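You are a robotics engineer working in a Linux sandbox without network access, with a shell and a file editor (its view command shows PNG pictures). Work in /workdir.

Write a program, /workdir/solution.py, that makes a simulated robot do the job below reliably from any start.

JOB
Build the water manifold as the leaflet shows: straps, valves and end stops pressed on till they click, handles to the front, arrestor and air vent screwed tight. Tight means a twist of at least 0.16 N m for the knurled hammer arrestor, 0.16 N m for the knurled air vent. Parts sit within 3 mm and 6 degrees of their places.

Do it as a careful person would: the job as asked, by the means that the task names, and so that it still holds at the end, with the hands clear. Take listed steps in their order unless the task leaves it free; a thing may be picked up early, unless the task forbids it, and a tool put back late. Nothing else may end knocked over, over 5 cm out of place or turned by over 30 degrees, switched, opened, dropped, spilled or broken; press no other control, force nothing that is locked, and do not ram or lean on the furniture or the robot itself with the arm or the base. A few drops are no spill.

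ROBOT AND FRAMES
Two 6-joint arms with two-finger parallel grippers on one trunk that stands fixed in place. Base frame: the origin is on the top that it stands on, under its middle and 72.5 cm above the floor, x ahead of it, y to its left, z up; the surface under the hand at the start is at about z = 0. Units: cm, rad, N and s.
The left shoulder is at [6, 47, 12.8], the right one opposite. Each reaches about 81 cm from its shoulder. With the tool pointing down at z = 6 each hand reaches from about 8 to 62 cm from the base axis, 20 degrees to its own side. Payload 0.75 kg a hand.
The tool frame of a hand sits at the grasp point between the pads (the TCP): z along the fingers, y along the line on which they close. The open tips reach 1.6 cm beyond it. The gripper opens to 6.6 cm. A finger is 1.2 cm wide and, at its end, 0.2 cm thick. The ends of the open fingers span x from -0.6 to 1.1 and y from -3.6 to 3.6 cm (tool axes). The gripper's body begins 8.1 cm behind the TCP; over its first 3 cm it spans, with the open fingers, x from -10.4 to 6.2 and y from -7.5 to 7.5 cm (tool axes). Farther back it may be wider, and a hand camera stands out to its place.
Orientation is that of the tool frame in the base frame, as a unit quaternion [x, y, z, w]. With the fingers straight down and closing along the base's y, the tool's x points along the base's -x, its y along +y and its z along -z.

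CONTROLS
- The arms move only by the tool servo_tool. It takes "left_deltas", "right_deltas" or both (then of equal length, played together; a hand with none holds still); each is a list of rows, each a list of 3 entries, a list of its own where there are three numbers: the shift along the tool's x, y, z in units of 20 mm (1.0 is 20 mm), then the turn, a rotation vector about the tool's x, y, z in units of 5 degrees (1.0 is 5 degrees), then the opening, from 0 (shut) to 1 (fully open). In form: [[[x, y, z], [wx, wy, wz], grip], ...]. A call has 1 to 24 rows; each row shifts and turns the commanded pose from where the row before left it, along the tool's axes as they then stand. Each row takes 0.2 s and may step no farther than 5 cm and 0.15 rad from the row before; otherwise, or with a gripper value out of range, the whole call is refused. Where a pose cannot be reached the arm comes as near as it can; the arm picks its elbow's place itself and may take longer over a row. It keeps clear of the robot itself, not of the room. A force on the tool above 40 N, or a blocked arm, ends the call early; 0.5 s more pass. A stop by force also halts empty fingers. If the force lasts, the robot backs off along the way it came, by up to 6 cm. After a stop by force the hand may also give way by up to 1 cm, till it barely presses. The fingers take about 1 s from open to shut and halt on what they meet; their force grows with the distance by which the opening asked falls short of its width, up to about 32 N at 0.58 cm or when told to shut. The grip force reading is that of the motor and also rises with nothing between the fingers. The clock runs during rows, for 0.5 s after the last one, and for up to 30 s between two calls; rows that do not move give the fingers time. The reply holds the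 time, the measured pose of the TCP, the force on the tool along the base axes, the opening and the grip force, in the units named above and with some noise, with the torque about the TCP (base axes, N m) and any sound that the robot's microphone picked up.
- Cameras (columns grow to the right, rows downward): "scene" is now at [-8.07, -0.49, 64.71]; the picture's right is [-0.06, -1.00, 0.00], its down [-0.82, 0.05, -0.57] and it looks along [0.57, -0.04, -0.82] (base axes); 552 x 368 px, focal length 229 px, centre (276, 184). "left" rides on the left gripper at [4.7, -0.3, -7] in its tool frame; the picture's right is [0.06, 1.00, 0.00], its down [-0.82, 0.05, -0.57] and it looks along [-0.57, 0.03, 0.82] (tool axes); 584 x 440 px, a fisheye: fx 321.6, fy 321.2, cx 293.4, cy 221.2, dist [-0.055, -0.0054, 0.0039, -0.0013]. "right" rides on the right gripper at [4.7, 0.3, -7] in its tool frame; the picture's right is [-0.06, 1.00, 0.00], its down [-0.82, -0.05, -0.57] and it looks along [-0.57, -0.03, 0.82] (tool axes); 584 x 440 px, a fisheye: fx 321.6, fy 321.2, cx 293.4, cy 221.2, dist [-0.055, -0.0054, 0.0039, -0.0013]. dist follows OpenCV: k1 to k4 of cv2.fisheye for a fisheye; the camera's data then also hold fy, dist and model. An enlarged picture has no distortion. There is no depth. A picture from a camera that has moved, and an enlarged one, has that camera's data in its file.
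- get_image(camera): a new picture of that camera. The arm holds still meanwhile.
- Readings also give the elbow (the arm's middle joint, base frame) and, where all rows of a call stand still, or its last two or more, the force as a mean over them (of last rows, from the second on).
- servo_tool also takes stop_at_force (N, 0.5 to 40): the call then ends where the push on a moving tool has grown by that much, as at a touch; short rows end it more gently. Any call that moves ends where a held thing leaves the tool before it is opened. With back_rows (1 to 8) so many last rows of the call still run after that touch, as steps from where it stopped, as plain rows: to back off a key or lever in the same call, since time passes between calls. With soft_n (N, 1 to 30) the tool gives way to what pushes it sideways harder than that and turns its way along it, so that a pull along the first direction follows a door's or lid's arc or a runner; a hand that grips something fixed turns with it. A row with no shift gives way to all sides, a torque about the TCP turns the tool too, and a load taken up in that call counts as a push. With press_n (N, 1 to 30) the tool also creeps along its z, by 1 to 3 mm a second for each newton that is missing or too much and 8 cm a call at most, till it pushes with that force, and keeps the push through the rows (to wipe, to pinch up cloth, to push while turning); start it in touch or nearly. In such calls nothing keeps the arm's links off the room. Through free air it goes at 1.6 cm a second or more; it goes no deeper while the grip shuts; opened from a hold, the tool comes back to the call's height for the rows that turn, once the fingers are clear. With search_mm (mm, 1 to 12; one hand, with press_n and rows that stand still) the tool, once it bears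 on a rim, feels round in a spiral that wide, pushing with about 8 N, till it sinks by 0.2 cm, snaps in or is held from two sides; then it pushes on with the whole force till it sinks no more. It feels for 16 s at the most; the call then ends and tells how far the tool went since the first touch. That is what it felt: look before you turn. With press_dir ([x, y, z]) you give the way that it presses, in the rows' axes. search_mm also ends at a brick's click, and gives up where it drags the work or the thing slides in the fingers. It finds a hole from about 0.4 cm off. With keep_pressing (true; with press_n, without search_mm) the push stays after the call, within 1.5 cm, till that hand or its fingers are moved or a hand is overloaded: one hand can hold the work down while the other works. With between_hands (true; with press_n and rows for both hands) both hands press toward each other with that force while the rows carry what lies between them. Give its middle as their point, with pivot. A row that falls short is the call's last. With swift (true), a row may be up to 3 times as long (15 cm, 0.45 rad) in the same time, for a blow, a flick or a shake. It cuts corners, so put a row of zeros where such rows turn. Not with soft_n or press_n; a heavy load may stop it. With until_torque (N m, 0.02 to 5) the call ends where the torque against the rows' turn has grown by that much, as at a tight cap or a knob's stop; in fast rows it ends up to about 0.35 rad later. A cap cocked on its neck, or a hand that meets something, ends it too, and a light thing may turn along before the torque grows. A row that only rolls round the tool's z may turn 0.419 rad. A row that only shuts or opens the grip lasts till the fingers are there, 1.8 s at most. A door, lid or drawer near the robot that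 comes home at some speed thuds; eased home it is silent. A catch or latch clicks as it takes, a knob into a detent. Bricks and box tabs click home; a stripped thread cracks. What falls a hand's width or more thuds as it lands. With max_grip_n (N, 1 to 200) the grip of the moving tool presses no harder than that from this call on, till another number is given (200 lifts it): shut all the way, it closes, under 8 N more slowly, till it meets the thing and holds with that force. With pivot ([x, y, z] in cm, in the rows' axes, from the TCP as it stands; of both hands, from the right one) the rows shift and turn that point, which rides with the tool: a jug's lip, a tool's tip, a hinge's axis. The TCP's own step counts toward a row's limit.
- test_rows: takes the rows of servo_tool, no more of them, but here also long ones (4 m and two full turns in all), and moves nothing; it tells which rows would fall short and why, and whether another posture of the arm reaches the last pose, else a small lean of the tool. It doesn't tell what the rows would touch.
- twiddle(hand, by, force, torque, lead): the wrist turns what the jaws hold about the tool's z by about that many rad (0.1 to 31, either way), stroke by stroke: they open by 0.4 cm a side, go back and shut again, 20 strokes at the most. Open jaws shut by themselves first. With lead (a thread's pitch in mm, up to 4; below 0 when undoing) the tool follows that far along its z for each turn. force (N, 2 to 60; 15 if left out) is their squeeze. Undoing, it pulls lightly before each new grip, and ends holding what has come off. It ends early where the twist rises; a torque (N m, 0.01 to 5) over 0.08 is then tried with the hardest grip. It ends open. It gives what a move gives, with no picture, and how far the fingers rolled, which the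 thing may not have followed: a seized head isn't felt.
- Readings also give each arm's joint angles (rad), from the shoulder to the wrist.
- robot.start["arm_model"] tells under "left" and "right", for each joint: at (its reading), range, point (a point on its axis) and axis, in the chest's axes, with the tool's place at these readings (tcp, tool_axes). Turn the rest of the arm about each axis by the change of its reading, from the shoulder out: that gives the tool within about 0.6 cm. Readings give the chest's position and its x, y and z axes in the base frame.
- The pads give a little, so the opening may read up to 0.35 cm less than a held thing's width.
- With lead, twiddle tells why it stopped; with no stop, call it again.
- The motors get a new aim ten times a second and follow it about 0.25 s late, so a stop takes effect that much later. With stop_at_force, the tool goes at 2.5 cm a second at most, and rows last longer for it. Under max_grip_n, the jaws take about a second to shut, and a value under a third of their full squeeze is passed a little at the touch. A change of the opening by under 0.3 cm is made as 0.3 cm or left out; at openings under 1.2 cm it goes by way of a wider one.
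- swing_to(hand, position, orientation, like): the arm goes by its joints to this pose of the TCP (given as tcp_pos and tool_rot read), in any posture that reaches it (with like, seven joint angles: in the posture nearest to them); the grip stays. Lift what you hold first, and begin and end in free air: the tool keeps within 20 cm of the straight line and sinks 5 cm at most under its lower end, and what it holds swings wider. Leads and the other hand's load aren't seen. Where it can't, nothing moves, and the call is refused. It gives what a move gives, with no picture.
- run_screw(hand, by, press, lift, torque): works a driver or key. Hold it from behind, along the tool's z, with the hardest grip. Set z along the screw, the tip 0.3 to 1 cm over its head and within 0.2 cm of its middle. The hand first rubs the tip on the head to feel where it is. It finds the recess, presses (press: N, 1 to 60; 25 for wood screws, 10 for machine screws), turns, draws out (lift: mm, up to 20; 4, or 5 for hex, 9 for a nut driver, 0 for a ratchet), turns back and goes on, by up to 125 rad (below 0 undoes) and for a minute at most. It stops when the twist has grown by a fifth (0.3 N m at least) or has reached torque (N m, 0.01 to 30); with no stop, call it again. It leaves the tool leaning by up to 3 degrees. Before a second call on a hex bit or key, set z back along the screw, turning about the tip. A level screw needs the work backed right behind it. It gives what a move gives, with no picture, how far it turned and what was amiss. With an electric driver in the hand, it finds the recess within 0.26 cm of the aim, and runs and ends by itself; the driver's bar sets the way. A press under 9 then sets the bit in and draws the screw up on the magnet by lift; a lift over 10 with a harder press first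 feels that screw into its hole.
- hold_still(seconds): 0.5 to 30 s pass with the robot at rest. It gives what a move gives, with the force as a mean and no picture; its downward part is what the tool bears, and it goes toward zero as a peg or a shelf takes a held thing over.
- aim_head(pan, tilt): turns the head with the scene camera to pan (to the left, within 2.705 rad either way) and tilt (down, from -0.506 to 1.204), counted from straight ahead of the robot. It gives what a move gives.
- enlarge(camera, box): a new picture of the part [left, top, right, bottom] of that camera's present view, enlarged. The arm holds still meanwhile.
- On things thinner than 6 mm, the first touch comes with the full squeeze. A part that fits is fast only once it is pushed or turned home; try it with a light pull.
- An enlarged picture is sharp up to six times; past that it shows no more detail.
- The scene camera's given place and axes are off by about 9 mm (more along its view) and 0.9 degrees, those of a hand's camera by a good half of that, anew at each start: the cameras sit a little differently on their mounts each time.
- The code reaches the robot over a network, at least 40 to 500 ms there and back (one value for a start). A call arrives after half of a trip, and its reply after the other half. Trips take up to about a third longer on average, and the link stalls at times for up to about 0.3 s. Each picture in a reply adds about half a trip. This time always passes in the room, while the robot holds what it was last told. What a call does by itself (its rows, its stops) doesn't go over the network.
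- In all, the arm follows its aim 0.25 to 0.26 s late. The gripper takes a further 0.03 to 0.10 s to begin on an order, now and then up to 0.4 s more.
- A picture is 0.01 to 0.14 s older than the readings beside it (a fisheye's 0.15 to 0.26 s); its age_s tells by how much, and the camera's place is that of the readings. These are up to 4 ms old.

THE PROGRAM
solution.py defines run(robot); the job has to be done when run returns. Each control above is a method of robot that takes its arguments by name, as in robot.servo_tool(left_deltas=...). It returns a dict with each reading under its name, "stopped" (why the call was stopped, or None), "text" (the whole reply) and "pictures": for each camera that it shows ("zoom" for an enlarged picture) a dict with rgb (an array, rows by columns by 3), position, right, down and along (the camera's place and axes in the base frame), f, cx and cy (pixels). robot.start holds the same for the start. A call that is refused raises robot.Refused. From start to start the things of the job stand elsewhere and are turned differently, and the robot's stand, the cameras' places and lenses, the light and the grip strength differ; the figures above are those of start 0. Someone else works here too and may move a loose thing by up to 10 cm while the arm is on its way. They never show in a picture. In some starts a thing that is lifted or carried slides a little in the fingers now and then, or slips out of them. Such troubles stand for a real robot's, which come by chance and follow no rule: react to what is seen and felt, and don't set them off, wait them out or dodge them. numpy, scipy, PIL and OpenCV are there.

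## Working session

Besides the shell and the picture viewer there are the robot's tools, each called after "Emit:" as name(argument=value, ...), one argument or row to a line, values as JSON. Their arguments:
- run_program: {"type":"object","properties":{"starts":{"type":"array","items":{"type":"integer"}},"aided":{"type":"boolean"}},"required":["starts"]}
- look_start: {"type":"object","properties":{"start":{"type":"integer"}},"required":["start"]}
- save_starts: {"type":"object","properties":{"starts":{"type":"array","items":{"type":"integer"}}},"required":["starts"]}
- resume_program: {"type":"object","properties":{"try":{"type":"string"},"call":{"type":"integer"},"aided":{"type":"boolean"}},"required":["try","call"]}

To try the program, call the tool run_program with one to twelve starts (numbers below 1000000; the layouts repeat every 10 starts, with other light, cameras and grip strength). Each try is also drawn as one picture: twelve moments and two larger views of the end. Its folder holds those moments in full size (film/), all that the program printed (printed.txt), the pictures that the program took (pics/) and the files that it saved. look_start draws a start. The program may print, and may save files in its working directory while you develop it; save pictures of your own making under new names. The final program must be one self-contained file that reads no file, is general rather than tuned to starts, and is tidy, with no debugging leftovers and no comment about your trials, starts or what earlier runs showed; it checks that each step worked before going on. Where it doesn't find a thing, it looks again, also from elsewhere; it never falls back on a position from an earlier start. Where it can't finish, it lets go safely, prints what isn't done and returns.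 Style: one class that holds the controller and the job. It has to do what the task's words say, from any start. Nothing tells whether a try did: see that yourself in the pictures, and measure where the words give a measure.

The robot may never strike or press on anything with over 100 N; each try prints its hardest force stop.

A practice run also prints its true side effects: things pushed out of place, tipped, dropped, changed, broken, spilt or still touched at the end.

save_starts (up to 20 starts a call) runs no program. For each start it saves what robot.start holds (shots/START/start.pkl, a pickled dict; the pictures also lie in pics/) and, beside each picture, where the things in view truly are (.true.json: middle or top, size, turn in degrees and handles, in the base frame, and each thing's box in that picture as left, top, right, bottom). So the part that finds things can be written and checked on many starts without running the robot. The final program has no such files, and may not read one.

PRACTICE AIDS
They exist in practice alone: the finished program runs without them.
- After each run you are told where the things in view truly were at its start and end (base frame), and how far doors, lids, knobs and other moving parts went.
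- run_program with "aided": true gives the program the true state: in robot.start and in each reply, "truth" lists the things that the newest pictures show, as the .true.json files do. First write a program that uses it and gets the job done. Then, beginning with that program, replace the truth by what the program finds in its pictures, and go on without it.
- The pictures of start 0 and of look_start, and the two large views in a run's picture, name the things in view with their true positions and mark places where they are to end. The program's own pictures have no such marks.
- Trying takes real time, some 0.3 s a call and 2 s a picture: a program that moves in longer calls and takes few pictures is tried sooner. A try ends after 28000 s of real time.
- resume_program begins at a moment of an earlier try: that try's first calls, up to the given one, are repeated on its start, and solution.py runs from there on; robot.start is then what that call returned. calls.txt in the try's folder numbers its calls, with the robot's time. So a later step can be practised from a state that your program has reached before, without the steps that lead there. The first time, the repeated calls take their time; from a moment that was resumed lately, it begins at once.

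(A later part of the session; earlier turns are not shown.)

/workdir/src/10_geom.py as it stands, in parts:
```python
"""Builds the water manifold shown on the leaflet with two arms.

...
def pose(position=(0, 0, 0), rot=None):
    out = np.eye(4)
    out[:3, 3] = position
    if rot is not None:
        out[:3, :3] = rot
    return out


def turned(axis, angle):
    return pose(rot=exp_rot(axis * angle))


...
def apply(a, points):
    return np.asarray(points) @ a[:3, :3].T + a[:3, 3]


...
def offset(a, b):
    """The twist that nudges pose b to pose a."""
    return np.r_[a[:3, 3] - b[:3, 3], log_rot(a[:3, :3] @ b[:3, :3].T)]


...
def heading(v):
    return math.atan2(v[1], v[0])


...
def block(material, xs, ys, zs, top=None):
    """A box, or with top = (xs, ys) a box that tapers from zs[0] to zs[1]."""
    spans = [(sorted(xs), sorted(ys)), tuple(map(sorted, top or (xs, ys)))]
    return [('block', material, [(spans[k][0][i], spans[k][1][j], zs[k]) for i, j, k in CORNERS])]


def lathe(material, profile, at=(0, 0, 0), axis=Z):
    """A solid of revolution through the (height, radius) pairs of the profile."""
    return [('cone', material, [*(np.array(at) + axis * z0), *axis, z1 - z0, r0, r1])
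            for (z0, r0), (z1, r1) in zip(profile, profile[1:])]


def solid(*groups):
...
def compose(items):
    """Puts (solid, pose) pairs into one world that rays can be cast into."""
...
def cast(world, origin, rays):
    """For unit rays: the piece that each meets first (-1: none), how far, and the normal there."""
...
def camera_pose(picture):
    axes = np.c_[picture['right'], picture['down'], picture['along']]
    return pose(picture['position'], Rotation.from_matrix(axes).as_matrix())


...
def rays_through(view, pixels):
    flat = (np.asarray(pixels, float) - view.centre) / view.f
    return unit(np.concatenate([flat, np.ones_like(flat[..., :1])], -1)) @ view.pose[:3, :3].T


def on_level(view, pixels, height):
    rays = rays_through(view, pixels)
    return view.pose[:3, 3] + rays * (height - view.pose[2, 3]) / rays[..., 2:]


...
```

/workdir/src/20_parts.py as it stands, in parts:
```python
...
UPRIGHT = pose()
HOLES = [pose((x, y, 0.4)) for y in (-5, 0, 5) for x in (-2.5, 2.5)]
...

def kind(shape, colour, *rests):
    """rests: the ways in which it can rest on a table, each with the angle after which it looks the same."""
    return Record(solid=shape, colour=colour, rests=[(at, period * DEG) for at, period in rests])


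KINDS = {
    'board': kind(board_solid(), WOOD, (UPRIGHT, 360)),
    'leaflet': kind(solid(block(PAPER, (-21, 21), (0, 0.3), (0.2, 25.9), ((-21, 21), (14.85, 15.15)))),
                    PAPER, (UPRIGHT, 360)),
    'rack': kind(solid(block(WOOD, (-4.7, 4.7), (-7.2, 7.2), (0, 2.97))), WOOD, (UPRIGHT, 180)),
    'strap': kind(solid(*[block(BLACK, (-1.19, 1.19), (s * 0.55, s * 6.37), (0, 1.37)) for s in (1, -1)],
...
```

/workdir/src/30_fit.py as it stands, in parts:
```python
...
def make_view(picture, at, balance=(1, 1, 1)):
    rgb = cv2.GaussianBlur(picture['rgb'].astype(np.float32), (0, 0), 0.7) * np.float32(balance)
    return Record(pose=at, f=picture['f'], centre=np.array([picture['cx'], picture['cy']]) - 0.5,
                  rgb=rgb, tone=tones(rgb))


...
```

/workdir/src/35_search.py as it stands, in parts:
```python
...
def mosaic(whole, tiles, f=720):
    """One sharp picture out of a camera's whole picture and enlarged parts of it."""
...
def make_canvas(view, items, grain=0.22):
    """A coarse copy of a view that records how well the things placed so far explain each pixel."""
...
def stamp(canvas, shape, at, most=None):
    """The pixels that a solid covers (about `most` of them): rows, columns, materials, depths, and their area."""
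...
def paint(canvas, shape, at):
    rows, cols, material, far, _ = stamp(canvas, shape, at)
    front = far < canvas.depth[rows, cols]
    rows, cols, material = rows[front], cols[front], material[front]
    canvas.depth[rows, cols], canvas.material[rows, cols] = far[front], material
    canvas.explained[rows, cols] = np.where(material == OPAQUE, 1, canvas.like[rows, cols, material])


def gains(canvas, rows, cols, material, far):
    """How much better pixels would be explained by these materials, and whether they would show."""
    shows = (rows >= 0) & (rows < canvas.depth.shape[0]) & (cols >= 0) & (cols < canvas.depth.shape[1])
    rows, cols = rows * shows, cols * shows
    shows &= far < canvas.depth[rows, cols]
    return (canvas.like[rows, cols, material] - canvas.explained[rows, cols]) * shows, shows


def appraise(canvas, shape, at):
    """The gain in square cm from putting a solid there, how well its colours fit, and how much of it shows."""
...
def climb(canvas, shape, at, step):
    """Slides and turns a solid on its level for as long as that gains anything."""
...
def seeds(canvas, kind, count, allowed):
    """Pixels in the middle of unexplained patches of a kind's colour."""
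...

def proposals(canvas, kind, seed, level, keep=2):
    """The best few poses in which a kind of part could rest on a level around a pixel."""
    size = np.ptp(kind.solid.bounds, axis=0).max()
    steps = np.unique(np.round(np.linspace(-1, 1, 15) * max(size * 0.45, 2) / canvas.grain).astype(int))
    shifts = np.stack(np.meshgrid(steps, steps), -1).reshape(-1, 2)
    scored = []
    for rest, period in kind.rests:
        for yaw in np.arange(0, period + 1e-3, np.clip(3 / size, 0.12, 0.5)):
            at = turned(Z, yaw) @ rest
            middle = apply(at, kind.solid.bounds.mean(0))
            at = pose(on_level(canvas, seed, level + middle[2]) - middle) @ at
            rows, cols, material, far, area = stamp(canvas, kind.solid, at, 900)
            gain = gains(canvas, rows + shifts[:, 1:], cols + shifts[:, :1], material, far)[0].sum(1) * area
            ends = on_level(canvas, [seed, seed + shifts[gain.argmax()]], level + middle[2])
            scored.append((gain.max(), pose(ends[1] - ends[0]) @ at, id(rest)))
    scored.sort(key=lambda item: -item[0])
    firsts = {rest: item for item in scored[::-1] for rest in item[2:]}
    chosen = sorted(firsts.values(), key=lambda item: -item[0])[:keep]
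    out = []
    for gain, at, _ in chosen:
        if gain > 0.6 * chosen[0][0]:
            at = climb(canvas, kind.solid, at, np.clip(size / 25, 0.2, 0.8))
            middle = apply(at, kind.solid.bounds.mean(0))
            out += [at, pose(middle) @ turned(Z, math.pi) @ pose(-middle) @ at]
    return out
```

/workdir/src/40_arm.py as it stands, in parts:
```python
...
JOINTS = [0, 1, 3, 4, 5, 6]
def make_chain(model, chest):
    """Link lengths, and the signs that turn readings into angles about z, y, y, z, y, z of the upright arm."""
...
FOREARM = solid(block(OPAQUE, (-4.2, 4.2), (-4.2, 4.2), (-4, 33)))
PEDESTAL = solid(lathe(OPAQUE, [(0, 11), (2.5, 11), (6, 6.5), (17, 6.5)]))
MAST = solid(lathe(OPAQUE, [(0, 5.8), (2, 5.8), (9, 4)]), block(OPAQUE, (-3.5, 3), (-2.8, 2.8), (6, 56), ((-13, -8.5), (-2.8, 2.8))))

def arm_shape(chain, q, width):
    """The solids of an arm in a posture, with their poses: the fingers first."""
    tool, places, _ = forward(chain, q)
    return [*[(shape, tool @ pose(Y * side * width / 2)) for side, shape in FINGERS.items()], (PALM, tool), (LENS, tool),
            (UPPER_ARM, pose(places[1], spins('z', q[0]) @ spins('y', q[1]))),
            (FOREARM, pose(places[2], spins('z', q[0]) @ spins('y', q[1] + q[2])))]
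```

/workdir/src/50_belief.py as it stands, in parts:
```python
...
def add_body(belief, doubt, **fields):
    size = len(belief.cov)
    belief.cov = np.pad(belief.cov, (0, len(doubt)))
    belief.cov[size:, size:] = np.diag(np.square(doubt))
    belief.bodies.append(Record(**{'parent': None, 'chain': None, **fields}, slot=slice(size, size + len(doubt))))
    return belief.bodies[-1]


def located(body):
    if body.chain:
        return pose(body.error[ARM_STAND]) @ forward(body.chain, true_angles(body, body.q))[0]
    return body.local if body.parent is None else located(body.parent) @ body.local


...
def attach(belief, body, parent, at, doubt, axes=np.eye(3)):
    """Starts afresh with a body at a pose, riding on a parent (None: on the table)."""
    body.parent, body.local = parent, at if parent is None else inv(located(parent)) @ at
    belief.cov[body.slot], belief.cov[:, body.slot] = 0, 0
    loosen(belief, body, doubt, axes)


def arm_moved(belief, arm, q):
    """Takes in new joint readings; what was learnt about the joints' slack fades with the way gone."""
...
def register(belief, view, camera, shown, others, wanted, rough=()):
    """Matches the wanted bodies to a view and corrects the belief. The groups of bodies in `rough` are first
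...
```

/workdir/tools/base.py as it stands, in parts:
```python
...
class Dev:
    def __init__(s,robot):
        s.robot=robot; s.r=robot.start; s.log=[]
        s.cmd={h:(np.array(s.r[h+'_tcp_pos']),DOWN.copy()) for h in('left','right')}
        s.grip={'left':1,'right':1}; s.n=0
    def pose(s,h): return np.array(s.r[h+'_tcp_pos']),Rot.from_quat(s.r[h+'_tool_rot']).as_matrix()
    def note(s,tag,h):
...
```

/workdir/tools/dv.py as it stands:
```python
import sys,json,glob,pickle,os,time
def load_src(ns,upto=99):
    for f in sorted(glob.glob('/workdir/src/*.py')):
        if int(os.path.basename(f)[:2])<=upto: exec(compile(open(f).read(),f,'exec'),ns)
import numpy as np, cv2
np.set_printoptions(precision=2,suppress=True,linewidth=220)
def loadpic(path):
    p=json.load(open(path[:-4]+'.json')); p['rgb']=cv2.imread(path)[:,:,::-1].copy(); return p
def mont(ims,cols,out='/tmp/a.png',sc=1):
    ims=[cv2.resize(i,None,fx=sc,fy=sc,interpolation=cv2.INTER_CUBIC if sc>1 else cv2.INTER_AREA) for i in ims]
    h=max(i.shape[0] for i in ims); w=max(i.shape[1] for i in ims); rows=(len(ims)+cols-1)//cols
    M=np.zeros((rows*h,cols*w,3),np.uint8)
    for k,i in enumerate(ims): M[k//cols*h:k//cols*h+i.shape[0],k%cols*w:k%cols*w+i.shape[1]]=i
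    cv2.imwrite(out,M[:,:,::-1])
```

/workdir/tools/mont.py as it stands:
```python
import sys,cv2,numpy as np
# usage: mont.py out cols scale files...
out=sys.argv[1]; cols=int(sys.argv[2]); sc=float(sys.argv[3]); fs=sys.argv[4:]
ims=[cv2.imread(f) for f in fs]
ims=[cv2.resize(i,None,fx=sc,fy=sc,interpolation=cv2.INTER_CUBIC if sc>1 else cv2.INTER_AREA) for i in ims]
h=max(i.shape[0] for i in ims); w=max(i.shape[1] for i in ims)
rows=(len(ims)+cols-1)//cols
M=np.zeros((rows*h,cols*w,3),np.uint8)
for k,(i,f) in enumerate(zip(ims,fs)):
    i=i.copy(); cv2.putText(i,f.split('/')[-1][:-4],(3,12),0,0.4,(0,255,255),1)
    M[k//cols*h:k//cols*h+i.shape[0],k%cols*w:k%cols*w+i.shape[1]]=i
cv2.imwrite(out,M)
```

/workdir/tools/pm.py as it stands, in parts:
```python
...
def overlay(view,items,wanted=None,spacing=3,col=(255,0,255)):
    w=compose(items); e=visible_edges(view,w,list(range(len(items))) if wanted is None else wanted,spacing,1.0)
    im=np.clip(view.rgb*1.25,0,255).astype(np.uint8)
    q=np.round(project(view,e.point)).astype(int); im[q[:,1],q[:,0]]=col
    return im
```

View /tmp/a.png

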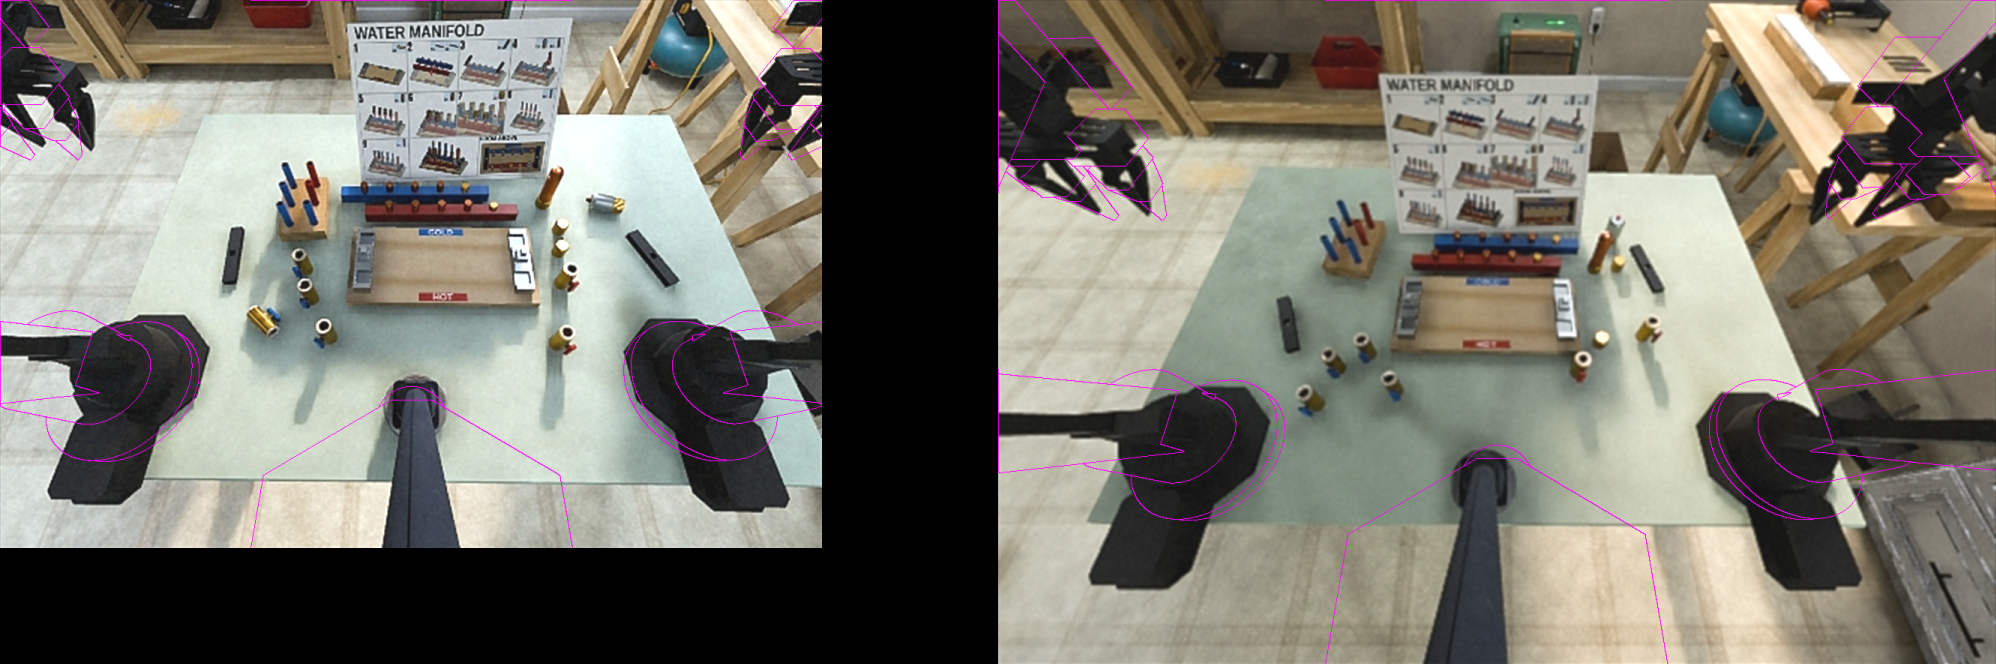

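```bash
cd /workdir && python3 - <<'E'
s=open('src/40_arm.py').read()
a=s.index('PEDESTAL ='); b=s.index('\n\n\ndef arm_shape')
s=s[:a]+'''PEDESTAL = solid(lathe(OPAQUE, [(0, 12), (2.5, 12), (6, 7), (17, 7)]), block(OPAQUE, (-26, 0), (-8, 8), (0, 4)))
MAST = solid(lathe(OPAQUE, [(0, 6), (2, 6), (7, 3.5)]),
             block(OPAQUE, (-4, 3), (-2.8, 2.8), (0, 50), ((-19, -12.5), (-2.2, 2.2))))'''+s[b:]
open('src/40_arm.py','w').write(s)
s=open('src/20_parts.py').read()
s=s.replace('''def kind(shape, colour, *rests):
    """rests: the ways in which it can rest on a table, each with the angle after which it looks the same."""
    return Record(solid=shape, colour=colour, rests=[(at, period * DEG) for at, period in rests])
''','''def kind(shape, colour, *rests):
    """rests: the ways in which it can rest on a table, each with the range of headings worth trying."""
    return Record(solid=shape, colour=colour, rests=[(at, span * DEG) for at, span in rests])
''').replace("PAPER, (UPRIGHT, 360)),","PAPER, (turned(Z, -105 * DEG), 30)),")
open('src/20_parts.py','w').write(s)
s=open('src/35_search.py').read()
a=s.index('def proposals')
s=s[:a]+'''def proposals(canvas, kind, seed, level):
    """The likeliest poses in which a kind of part could rest on a level near a pixel."""
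    size = np.ptp(kind.solid.bounds, axis=0).max()
    steps = np.unique(np.round(np.linspace(-1, 1, 17) * max(size * 0.5, 2) / canvas.grain).astype(int))
    shifts = np.stack(np.meshgrid(steps, steps), -1).reshape(-1, 2)
    best = []
    for rest, span in kind.rests:
        scored = []
        for yaw in np.arange(0, span + 1e-3, np.clip(3 / size, 0.12, 0.5)):
            at = turned(Z, yaw) @ rest
            middle = apply(at, kind.solid.bounds.mean(0))
            at = pose(on_level(canvas, seed, level + middle[2]) - middle) @ at
            rows, cols, material, far, area = stamp(canvas, kind.solid, at, 700)
            gain = gains(canvas, rows + shifts[:, 1:], cols + shifts[:, :1], material, far)[0].sum(1) * area
            ends = on_level(canvas, [seed, seed + shifts[gain.argmax()]], level + middle[2])
            scored.append((gain.max(), pose(ends[1] - ends[0]) @ at, span))
        best.append(max(scored, key=lambda item: item[0]))
    out = []
    for gain, at, span in best:
        if gain > 0.75 * max(item[0] for item in best):
            out.append(climb(canvas, kind.solid, at, np.clip(size / 25, 0.2, 0.8)))
            if span > 1.5 * math.pi:
                middle = apply(out[-1], kind.solid.bounds.mean(0))
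                out.append(climb(canvas, kind.solid, pose(middle) @ turned(Z, math.pi) @ pose(-middle) @ out[-1], 0.1))
    return out


def search(canvas, names, allowed, levels=(0,)):
    """Finds parts of the named kinds, one for each mention, and paints them in. Returns names and poses."""
    missing, found = list(names), []
    for _ in range(3):
        tried = []
        for name in sorted(set(missing)):
            kind = KINDS[name]
            rivals = sum(KINDS[other].colour == kind.colour for other in missing)
            tried += [(name, at) for seed in seeds(canvas, kind, rivals + 1, allowed) for level in levels
                      for at in proposals(canvas, kind, seed, level)]
        while True:
            rated = [(appraise(canvas, KINDS[name].solid, at), name, at) for name, at in tried if name in missing]
            rated = [item for item in rated if item[0].gain > 1 and item[0].fit > 0.5 and item[0].shown > 0.3]
            if not rated:
                break
            tried = [item[1:] for item in rated]
            rating, name, at = max(rated, key=lambda item: item[0].gain)
            paint(canvas, KINDS[name].solid, at)
            missing.remove(name)
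            found.append((name, at, rating))
    return found
'''
open('src/35_search.py','w').write(s)
E
cat > /tmp/s2.py <<'E'
import sys; sys.path.insert(0,'/workdir/tools')
from dv import *
load_src(globals(),50)
from pm import overlay
import pm; pm.__dict__.update({k:v for k,v in globals().items() if k not in('overlay',)})
ims=[]
ON=(0.4,0.4,0.02,0.004,0.004,0.08)
for k in map(int,sys.argv[1:]):
    D=pickle.load(open(f'runs/009_start{k}/log.pkl','rb')); L=D['log']; t0=time.time()
    m=mosaic(L[0]['pic'],[l['pic'] for l in L[1:5]]); v=make_view(m,camera_pose(m))
    fixed=[(MAST,pose())]
    for h in('left','right'):
        ch=make_chain(D['model'][h],np.array([0,0,12.8])); q=np.array(L[0]['r'][h+'_joint angles'])[JOINTS]*ch.sign
        fixed+=arm_shape(ch,q,6.6)+[(PEDESTAL,pose(ch.shoulder*(1,1,0)))]
    B=Record(cov=np.zeros((0,0)),bodies=[]); cam=add_body(B,[0.5,0.5,0.9]+[0.012]*3,local=v.pose); shown=[]
    def add(n,at,parent=None,d=ON):
        b=add_body(B,np.zeros(6),name=n,solid=KINDS[n].solid,local=at); attach(B,b,parent,at,d); shown.append(b); return b
    print(k)
    for group in (['board'],['blue bar','red bar','rack'],['blue valve']*4+['red valve']*2+['arrestor','vent']+['strap','end stop']*2,['leaflet']):
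        v.pose=located(cam)
        cv=make_canvas(v,fixed+[(b.solid,located(b)) for b in shown]); g=on_level(cv,np.stack(np.meshgrid(*map(np.arange,cv.rgb.shape[1::-1])),-1),2)
        allowed=(g[...,0]>-10)&(g[...,0]<(62 if group[0]!='leaflet' else 100))&(np.abs(g[...,1])<(52 if group[0]!='leaflet' else 25))
        F=search(cv,group,allowed)
        for n,at,a in F:
            b=add(n,at,d=(1.5,1.5,0.02,0.002,0.002,0.08) if len(group)<4 else ON); b.a=a
            if n=='rack':
                for h in HOLES:
                    c=max(('blue pipe','red pipe'),key=lambda n:appraise(cv,KINDS[n].solid,at@h).gain); add(c,at@h,b,(0.05,0.05,0.02,0.01,0.01,0)).a=appraise(cv,KINDS[c].solid,at@h)
        if group[0]!='leaflet': Q=register(B,v,cam,shown,fixed,shown)
    print('  t',round(time.time()-t0,1),'cam',offset(located(cam),camera_pose(m))*np.r_[1,1,1,[1/DEG]*3])
    for b,n,q in zip(shown,*np.c_[Q,[0,0]]):
        at=located(b)
        if 'pipe' not in b.name: print('  ',b.name,at[:2,3].round(1),round(heading(at[:3,0])/DEG),'' if at[2,2]>0.9 else 'LYING','g',round(b.a.gain,1),'fit',round(b.a.fit,2),'q',round(q,2),end=';')
    print()
    v.pose=located(cam); pickle.dump((B,cam,shown,fixed,m),open(f'/tmp/sv{k}.pkl','wb'))
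    c=v.centre.astype(int); ims.append(overlay(v,[(b.solid,located(b)) for b in shown])[max(c[1]-450,0):c[1]+300,c[0]-480:c[0]+480])
    cv2.imwrite(f'/tmp/ov{k}.png',ims[-1][:,:,::-1])
E
(python3 /tmp/s2.py 10 11 12 13 14 > /tmp/o1.txt 2>&1 &  python3 /tmp/s2.py 15 16 17 18 19 > /tmp/o2.txt 2>&1; wait); cat /tmp/o1.txt /tmp/o2.txt | cut -c1-1100 | head -12;  grep " t " /tmp/o?.txt; python3 tools/mont.py /tmp/a.png 3 0.65 /tmp/ov1{1,2,3,4,5,6,7,8,9}.png
```

```text
10
  t 17.9 cam [ 0.41 -0.08 -0.86  0.47  0.43 -0.07]
   board [31.3  0.4] -90  g 327.2 fit 0.86 q 0.8;   blue bar [50.4 -6.6] -90  g 119.7 fit 0.89 q 0.82;   red bar [43.7  1.9] -86  g 111.9 fit 0.88 q 0.81;   rack [47.1 30.7] 90  g 99.8 fit 0.68 q 0.83;   arrestor [ 39.6 -24.1] 154 LYING g 22.1 fit 0.79 q 0.72;   red valve [ 23.1 -31. ] -82  g 14.4 fit 0.86 q 0.84;   strap [36.  39.9] 101  g 14.0 fit 0.98 q 0.87;   blue valve [32.7 25.4] -98  g 12.9 fit 0.87 q 0.84;   blue valve [25.3 28.3] -75  g 11.8 fit 0.86 q 0.85;   red valve [57.6 -8. ] 20 LYING g 11.6 fit 0.53 q 0.26;   blue valve [16.3 27.3] -68  g 11.1 fit 0.86 q 0.84;   blue valve [19.7 21.6] -81  g 10.1 fit 0.87 q 0.84;   strap [ 33.3 -38.4] 143 LYING g 7.3 fit 0.94 q 0.61;   end stop [ 17.3 -15.3] 63 LYING g 5.3 fit 0.69 q 0.5;   end stop [ 31.7 -24. ] -120 LYING g 2.5 fit 0.61 q 0.55;   vent [58.4 -5.9] 0  g 6.2 fit 0.54 q 0.45;   leaflet [56.8  5. ] -108  g 197.6 fit 0.84 q 0.0;
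11
  t 18.2 cam [-0.06 -0.05  0.91  0.18  0.99  0.05]
   board [28.4 -5.8] -90  g 306.4 fit 0.81 q 0.79;   blue bar [46.3 -0.6] -90  g 108.2 fit 0.85 q 0.71;   red bar [41.1 -6.1] -90  g 103.8 fit 0.83 q 0.68;   rack [42.2 22.8] 94  g 87.3 fit 0.65 q 0.84;   strap [ 30.2 -47.8] 111  g 39.0 fit 0.97 q 0.85;   arrestor [ 44.4 -28.6] 0  g 25.7 fit 0.86 q 0.85;   blue valve [14.4 24.8] 138 LYING g 18.7 fit 0.89 q 0.77;   red valve [ 24.7 -28.9] -68  g 13.5 fit 0.86 q 0.85;   red valve [ 12.6 -25.7] -63  g 12.6 fit 0.88 q 0.84;   blue valve [27.9 21. ] -106  g 11.5 fit 0.87 q 0.83;   blue valve [21.5 19. ] -102  g 10.7 fit 0.87 q 0.82;   vent [67.2  6.1] -136 LYING g 7.0 fit 0.73 q 0.45;   end stop [ 37.2 -30.7] 0  g 6.0 fit 0.69 q 0.79;   end stop [13.8 14.8] 0  g 4.2 fit 0.64 q 0.48;   strap [31.1 36. ] 95  g 20.5 fit 0.99 q 0.85;   blue valve [ 31.  -29.1] 55  g 1.0 fit 0.56 q 0.37;   leaflet [ 55.1 -10.6] -85  g 509.1 fit 0.88 q 0.0;
12
  t 14.5 cam [-0.01  0.1   0.75 -0.83  0.96  0.16]
   board [27.6 -4.1] -89  g 410.0 fit 0.91 q 0.8;   blue bar [44.  -5.1] -91  g 111.8 fit 0.89 q 0.84;   rack [45.3 25.8] 85  g 100.5 fit 0.68 q 0.81;   red bar [  9.2 -10.8] -91  g 96.6 fit 0.86 q 0.81;   arrestor [ 45.7 -25.2] 0  g 25.9 fit 0.9 q 0.75;   strap [29.6 37.4] 93  g 25.3 fit 1.0 q 0.87;   blue valve [ 7.7 19.1] 106 LYING g 18.3 fit 0.87 q 0.78;   red valve [ 24.1 -34.8] -106  g 15.6 fit 0.89 q 0.85;   red valve [ 15.8 -23.5] -60  g 12.6 fit 0.87 q 0.86;   blue valve [19.2 18.6] -112  g 11.8 fit 0.89 q 0.85;   blue valve [ 55.9 -26. ] -162 LYING g 10.6 fit 0.53 q 0.11;   vent [55.9  8.1] 0  g 8.7 fit 0.73 q 0.34;   strap [ 6.2 -1.7] 3 LYING g 6.0 fit 0.91 q 0.66;   end stop [ 31.1 -29. ] 0  g 4.8 fit 0.66 q 0.76;   end stop [ 26.1 -27.5] 0  g 4.2 fit 0.63 q 0.75;   blue valve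 [ 54.  -24.2] 167  g 4.0 fit 0.52 q 0.22;   leaflet [53.7 -8.9] -86  g 597.6 fit 0.84 q 0.0;
13
  t 16.9 cam [ 0.6   0.24 -1.83 -0.39 -0.02 -0.03]
   board [27.7 -5.1] -91  g 415.7 fit 0.93 q 0.8;   red bar [40.3 -3.5] -93  g 111.3 fit 0.9 q 0.74;   blue bar [45.9 -5. ] -88  g 105.6 fit 0.85 q 0.78;   rack [48.4 23.8] 91  g 89.0 fit 0.64 q 0.81;   arrestor [ 34.7 -26.6] 0  g 24.1 fit 0.89 q 0.74;   blue valve [10.3 17. ] 152 LYING g 19.4 fit 0.9 q 0.81;   red valve [ 18.7 -35.7] -101  g 17.1 fit 0.87 q 0.85;   strap [27.6 35.1] 90  g 13.8 fit 0.99 q 0.87;   blue valve [34.7 19.5] -113  g 13.4 fit 0.89 q 0.83;   vent [-12.5  23.3] 70 LYING g 12.4 fit 0.77 q 0.08;   red valve [  8.4 -22. ] -66  g 12.0 fit 0.88 q 0.85;   end stop [ 23.7 -31.5] 0  g 8.4 fit 0.79 q 0.84;   strap [ 31.8 -43.6] 131 LYING g 5.8 fit 0.97 q 0.59;   end stop [23.5 27.7] 39 LYING g 5.8 fit 0.59 q 0.53;   blue valve [ 56.  -20.8] -168 LYING g 10.4 fit 0.51 q 0.09;   blue valve [ 55.7 -20. ] 119  g 5.6 fit 0.53 q 0.22;   leaflet [73.5 12.1] -103  g 169.5 fit 0.58 q 0.0;
/tmp/o1.txt:  t 17.9 cam [ 0.41 -0.08 -0.86  0.47  0.43 -0.07]
/tmp/o1.txt:  t 18.2 cam [-0.06 -0.05  0.91  0.18  0.99  0.05]
/tmp/o1.txt:  t 14.5 cam [-0.01  0.1   0.75 -0.83  0.96  0.16]
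/tmp/o1.txt:  t 16.9 cam [ 0.6   0.24 -1.83 -0.39 -0.02 -0.03]
/tmp/o1.txt:  t 18.8 cam [-0.01  0.03 -0.17 -0.19 -0.19  0.07]
/tmp/o2.txt:  t 17.9 cam [-0.05  0.13  0.32 -1.03  0.05  0.2 ]
/tmp/o2.txt:  t 15.3 cam [-0.64 -0.11  1.11  0.73 -0.76 -0.18]
/tmp/o2.txt:  t 18.2 cam [-0.64 -0.06  1.61  0.03 -0.24 -0.05]
/tmp/o2.txt:  t 15.1 cam [ 0.16  0.18 -0.   -0.64  0.63  0.03]
/tmp/o2.txt:  t 17.8 cam [-0.28 -0.21  1.28  1.01  0.65 -0.08]
```

View /tmp/a.png

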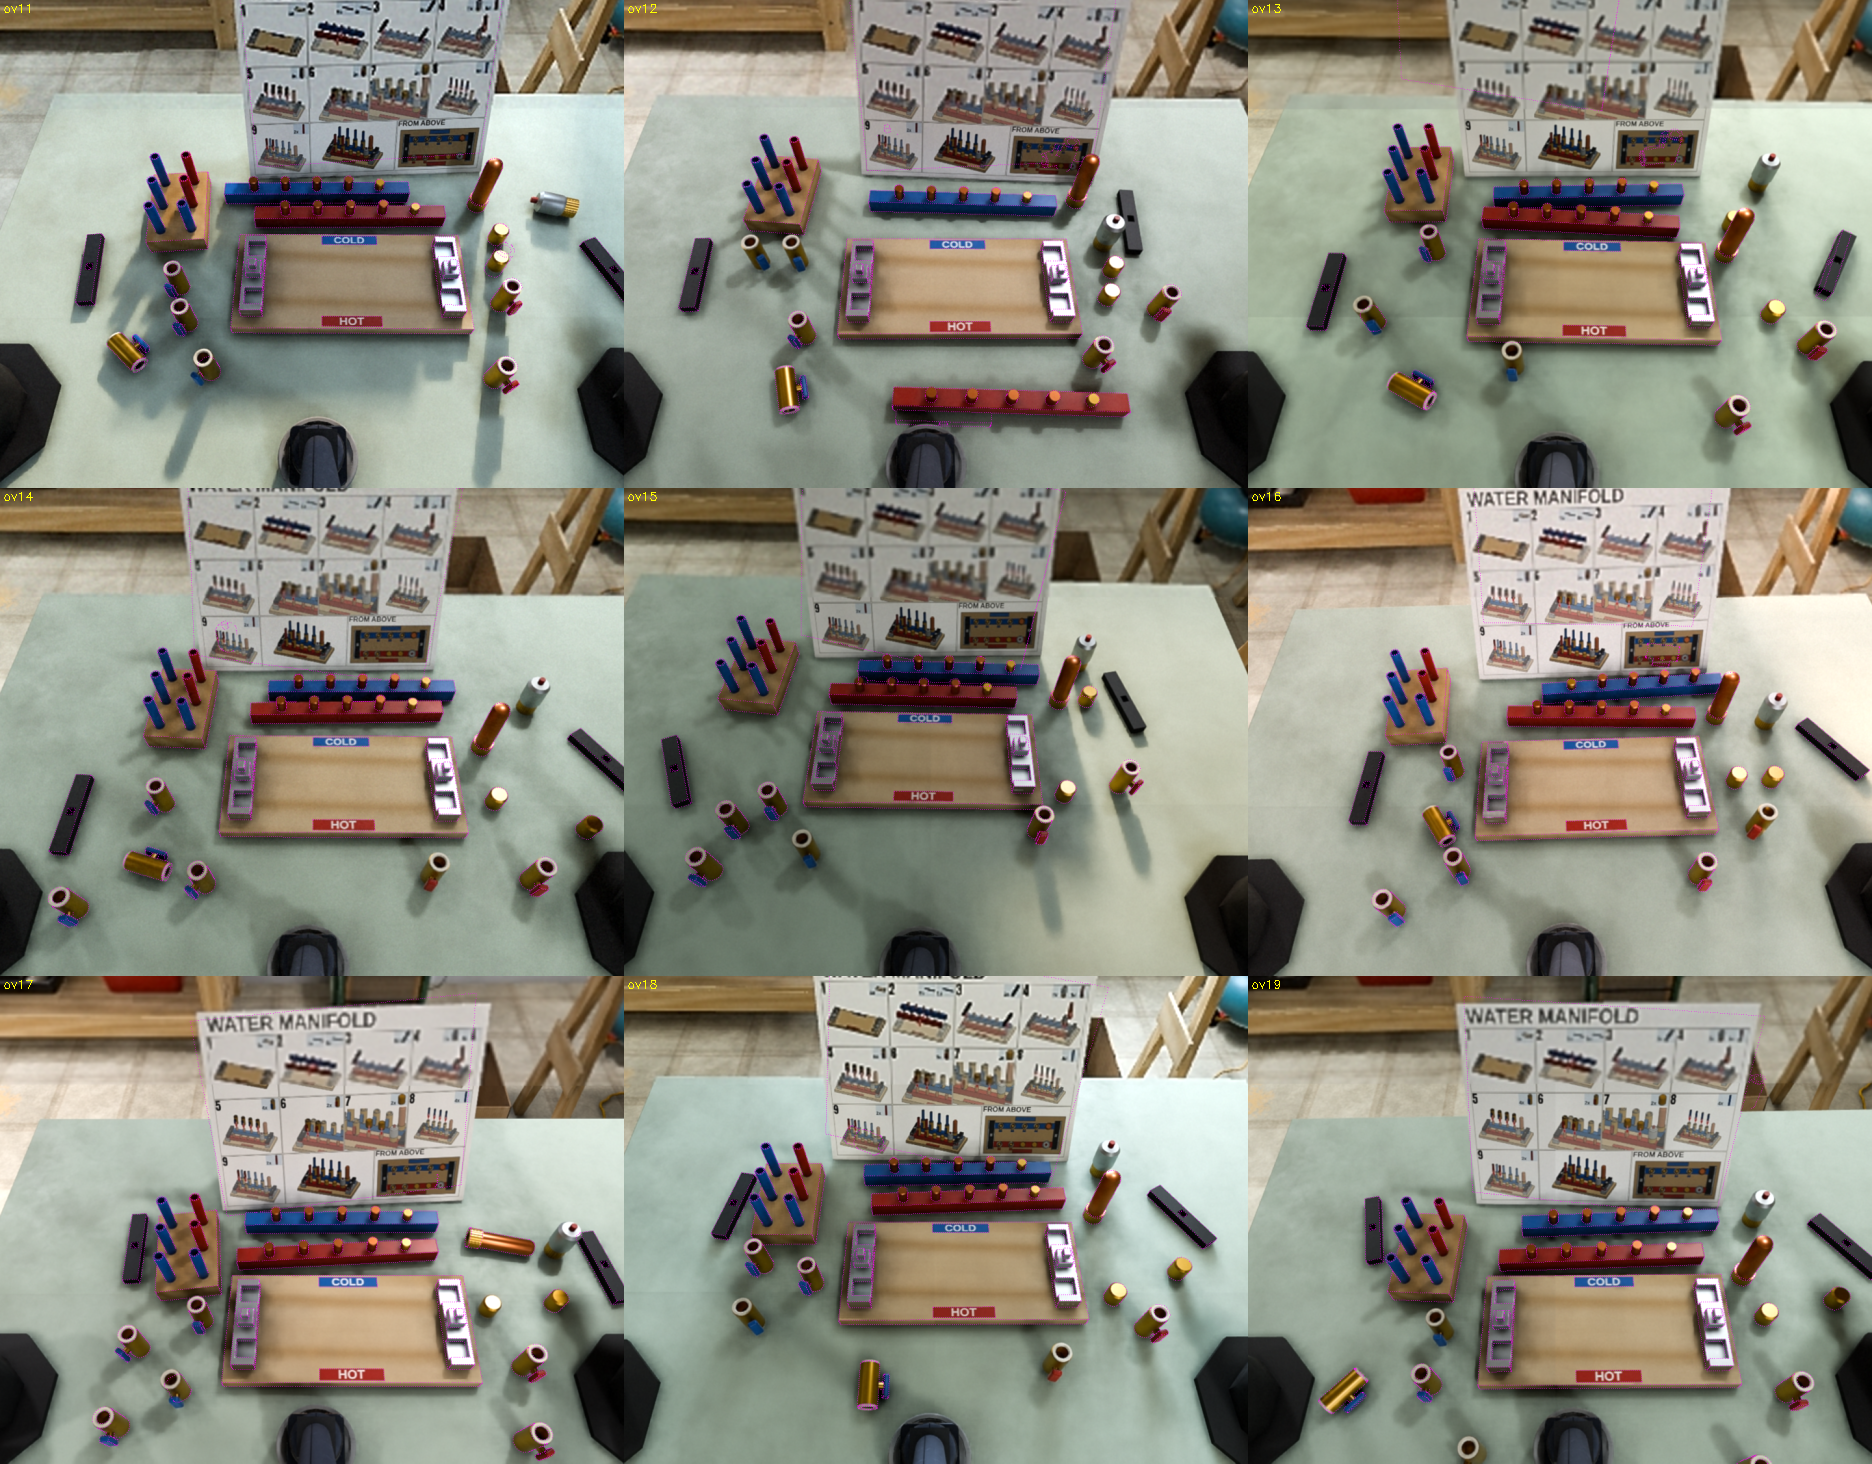

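```bash
cd /workdir && cat > /tmp/s4.py <<'E'
import sys; sys.path.insert(0,'/workdir/tools')
from dv import *
load_src(globals(),50)
from pm import overlay
import pm; pm.__dict__.update({k:v for k,v in globals().items() if k not in('overlay',)})
ims=[]; S={}; VW=[]
def collect(v,items,good,tag):
    w=compose(items); px=np.stack(np.meshgrid(*[np.arange(0,n,3) for n in v.rgb.shape[1::-1]]),-1)
    m=np.array([cast(w,v.pose[:3,3],rays_through(v,r))[0] for r in px]); mat=w.material[m]; own=w.owner[m]
    g=on_level(v,px,0); ok=np.where(m<0,(g[...,0]>-5)&(g[...,0]<46)&(np.abs(g[...,1])<38)&(rays_through(v,px)[...,2]<0),np.isin(own,good))
    mf=mat.astype(np.float32); k=np.ones((3,3) if tag=='h' else (2,2)); ok&=(cv2.erode(mf,k)==cv2.dilate(mf,k))
    for a in range(10): S.setdefault((tag,a),[]).append(v.rgb[::3,::3][ok&(mat==a)])
for k in map(int,sys.argv[1:]):
    D=pickle.load(open(f'runs/009_start{k}/log.pkl','rb')); L=D['log']; t0=time.time()
    B,cam,shown,fixed,m=pickle.load(open(f'/tmp/sv{k}.pkl','rb')); v=make_view(m,located(cam))
    shown=[b for b in shown if b.name!='leaflet']
    Q=register(B,v,cam,shown,fixed,shown); shown=[b for b,q in zip(shown,Q[1]) if q>0.66 and b.a.gain>3]
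    v.pose=located(cam); collect(v,[(b.solid,located(b)) for b in shown]+fixed,range(len(shown)),'s')
    for h in('left','right'):
        ch=make_chain(D['model'][h],np.array([0,0,12.8])); ll=[l for l in L if l['cam']==h]
        q=np.array(ll[0]['r'][h+'_joint angles'])[JOINTS]*ch.sign
        arm=add_body(B,ARM_DOUBT,chain=ch,q=q,error=np.zeros(21))
        r=ll[0]['r']; mount=inv(pose(r[h+'_tcp_pos'],Rotation.from_quat(r[h+'_tool_rot']).as_matrix()))@camera_pose(ll[0]['pic'])
        hc=add_body(B,[0.35]*3+[0.006]*3,parent=arm,local=mount)
        F=[add_body(B,[],parent=arm,local=pose(),solid=FINGERS[s],name='f') for s in (1,-1)]
        for i,l in enumerate(ll):
            arm_moved(B,arm,np.array(l['r'][h+'_joint angles'])[JOINTS]*ch.sign)
            for f,s in zip(F,(1,-1)): f.local=pose(Y*s*l['r'][h+'_width']/2)
            v=make_view(l['pic'],pose()); t0=time.time()
            Q=register(B,v,hc,shown+F,[(MAST,pose())],shown+F,[F,shown] if i==0 else [])
            v.pose=located(hc); items=[(b.solid,located(b)) for b in shown+F]
            print(k,h,i,'t',round(time.time()-t0,1),'q',(Q[0]@Q[1]/Q[0].sum()).round(2),Q[1,-2:],'off',arm.error[:6]/DEG,'mount',offset(hc.local,mount)*np.r_[1,1,1,[1/DEG]*3],'board',located(shown[0])[:2,3]) if i else 0
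            collect(v,items,[j for j in range(len(shown)+2) if Q[1,j]>0.6],'h')
            if i==0: ims.append(overlay(v,items))
    T=json.load(open(f'shots/{k%10}/pics/000_scene.true.json'))['things']
    print('   bar err',[(located(b)[:2,3]-t['centre'][:2]).round(2) for b in shown for t in T if 'bar' in b.name and t['name']==b.name.replace(' ',' manifold ')])
mont(ims,5,f'/tmp/h{sys.argv[1]}.png',sc=0.62); pickle.dump(S,open(f'/tmp/st{sys.argv[1]}.pkl','wb'))
E
(python3 /tmp/s4.py 10 11 12 13 14 > /tmp/o1.txt 2>&1 &  python3 /tmp/s4.py 15 16 17 18 19 > /tmp/o2.txt 2>&1; wait); cat /tmp/o1.txt /tmp/o2.txt;  python3 tools/mont.py /tmp/a.png 1 1 /tmp/h10.png /tmp/h15.png
```

```text
10 left 1 t 0.3 q 0.76 [0.85 0.83] off [-0.27 -2.22  1.89 -2.3  -1.57 -1.44] mount [-0.05 -0.06 -0.94 -0.11 -0.38  0.1 ] board [31.32  0.33]
10 right 1 t 0.3 q 0.73 [0.8 0.7] off [ 0.75  0.09  0.1   0.85  0.44 -2.69] mount [ 0.68 -0.15  0.06 -0.07  0.21 -0.04] board [31.31  0.31]
   bar err [array([-0.65,  0.35]), array([-0.8 ,  0.36])]
11 left 1 t 0.2 q 0.71 [0.82 0.73] off [-0.44  4.33 -3.1   5.08  1.11  1.82] mount [ 0.05  0.07 -0.48 -0.33 -0.11  0.16] board [28.3  -5.75]
11 right 1 t 0.2 q 0.76 [0.8  0.82] off [-2.75  1.42 -0.73  1.77  1.14 -1.95] mount [ 0.29 -0.24 -0.34 -0.19  0.05 -0.34] board [28.2  -5.65]
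   bar err [array([ 1.23, -0.88]), array([ 1.17, -0.79])]
12 left 1 t 0.2 q 0.8 [0.77 0.82] off [ 2.76 -0.24  0.5  -2.4   1.92  1.56] mount [ 0.33 -0.1  -0.25  0.23 -0.04 -0.19] board [27.49 -4.19]
12 right 1 t 0.5 q 0.77 [0.78 0.81] off [-0.94  1.36 -0.88  2.92 -0.77  3.19] mount [ 0.39 -0.01 -0.88  0.05  0.05  0.09] board [27.45 -4.21]
   bar err [array([0.46, 1.05]), array([0.53, 0.54])]
13 left 1 t 0.8 q 0.77 [0.85 0.81] off [ 2.44  2.36 -1.41 -2.03  2.06  2.99] mount [-0.32  0.07  0.46 -0.05  0.47 -0.07] board [27.55 -5.12]
13 right 1 t 0.2 q 0.74 [0.82 0.77] off [ 1.24  0.84 -0.28 -4.22 -0.74  0.84] mount [ 0.84  0.05 -0.21  0.11  0.27 -0.19] board [27.56 -5.14]
   bar err [array([ 0.52, -0.26]), array([ 0.47, -0.33])]
14 left 1 t 0.4 q 0.79 [0.87 0.84] off [-1.24  0.55 -0.2   4.35  0.1   0.46] mount [ 0.51 -0.61  0.54  0.2   0.06  0.07] board [27.08 -4.67]
14 right 1 t 0.1 q 0.73 [0.79 0.82] off [ 0.02  0.02  0.53  0.59 -1.4   0.15] mount [ 0.35  0.4  -0.52 -0.23  0.05 -0.08] board [27.1  -4.68]
   bar err [array([0.11, 0.34]), array([0.04, 0.3 ])]
15 left 1 t 0.3 q 0.73 [0.84 0.82] off [ 0.16 -0.64  1.    1.03  0.77  0.29] mount [-0.36  0.14  0.51 -0.22  0.07  0.37] board [31.72  0.95]
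15 right 1 t 0.9 q 0.72 [0.75 0.85] off [ 0.04  0.69 -0.06  1.91 -0.25 -0.44] mount [ 0.66  0.11 -0.19  0.04 -0.22 -0.09] board [31.71  0.91]
   bar err [array([-0.32,  1.  ])]
16 left 1 t 0.2 q 0.81 [0.86 0.79] off [ 1.88 -0.4   0.56 -2.19  0.07  1.83] mount [-0.13 -0.29  0.49  0.15 -0.37  0.26] board [27.7  -4.63]
16 right 1 t 0.2 q 0.78 [0.85 0.87] off [-2.59  4.27 -2.48  0.16  4.14 -3.19] mount [-0.34 -0.09  0.24 -0.49  0.21  0.36] board [27.55 -4.61]
   bar err [array([0.68, 0.68]), array([0.54, 0.55])]
17 left 1 t 0.3 q 0.79 [0.86 0.85] off [-0.2   0.49 -0.32 -0.79 -3.35  1.96] mount [-0.41 -0.07  0.94 -0.07  0.05  0.26] board [18.03 -5.37]
17 right 1 t 0.2 q 0.79 [0.86 0.8 ] off [ 1.44  2.44 -1.19 -9.38  0.92 -0.81] mount [-0.38 -0.19  0.26  0.78 -0.12 -0.19] board [17.97 -5.39]
   bar err [array([ 0.95, -0.48]), array([ 0.93, -0.45])]
18 left 1 t 0.4 q 0.78 [0.85 0.82] off [-1.13 -3.2   2.59 -0.06 -2.45 -1.88] mount [ 1.21 -0.44 -0.67  0.12 -0.09 -0.36] board [26.38 -4.32]
18 right 1 t 0.2 q 0.75 [0.83 0.86] off [-0.04  0.19  0.18  2.16 -0.02 -0.21] mount [ 0.51  0.24 -0.54 -0.03 -0.05 -0.38] board [26.38 -4.36]
   bar err [array([-0.63,  0.79]), array([-0.68,  0.73])]
19 left 1 t 0.3 q 0.8 [0.85 0.82] off [ 0.21  1.4  -1.04 -2.04  1.22 -2.38] mount [ 0.64 -0.12 -0.49 -0.35  0.21  0.35] board [16.75 -5.74]
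19 right 1 t 0.3 q 0.77 [0.84 0.8 ] off [-0.89  0.19  0.47 -0.71  2.8  -3.08] mount [-0.16  0.34 -0.77  0.19 -0.07 -0.22] board [16.71 -5.64]
   bar err [array([-0.34, -0.79]), array([-0.32, -0.71])]
```

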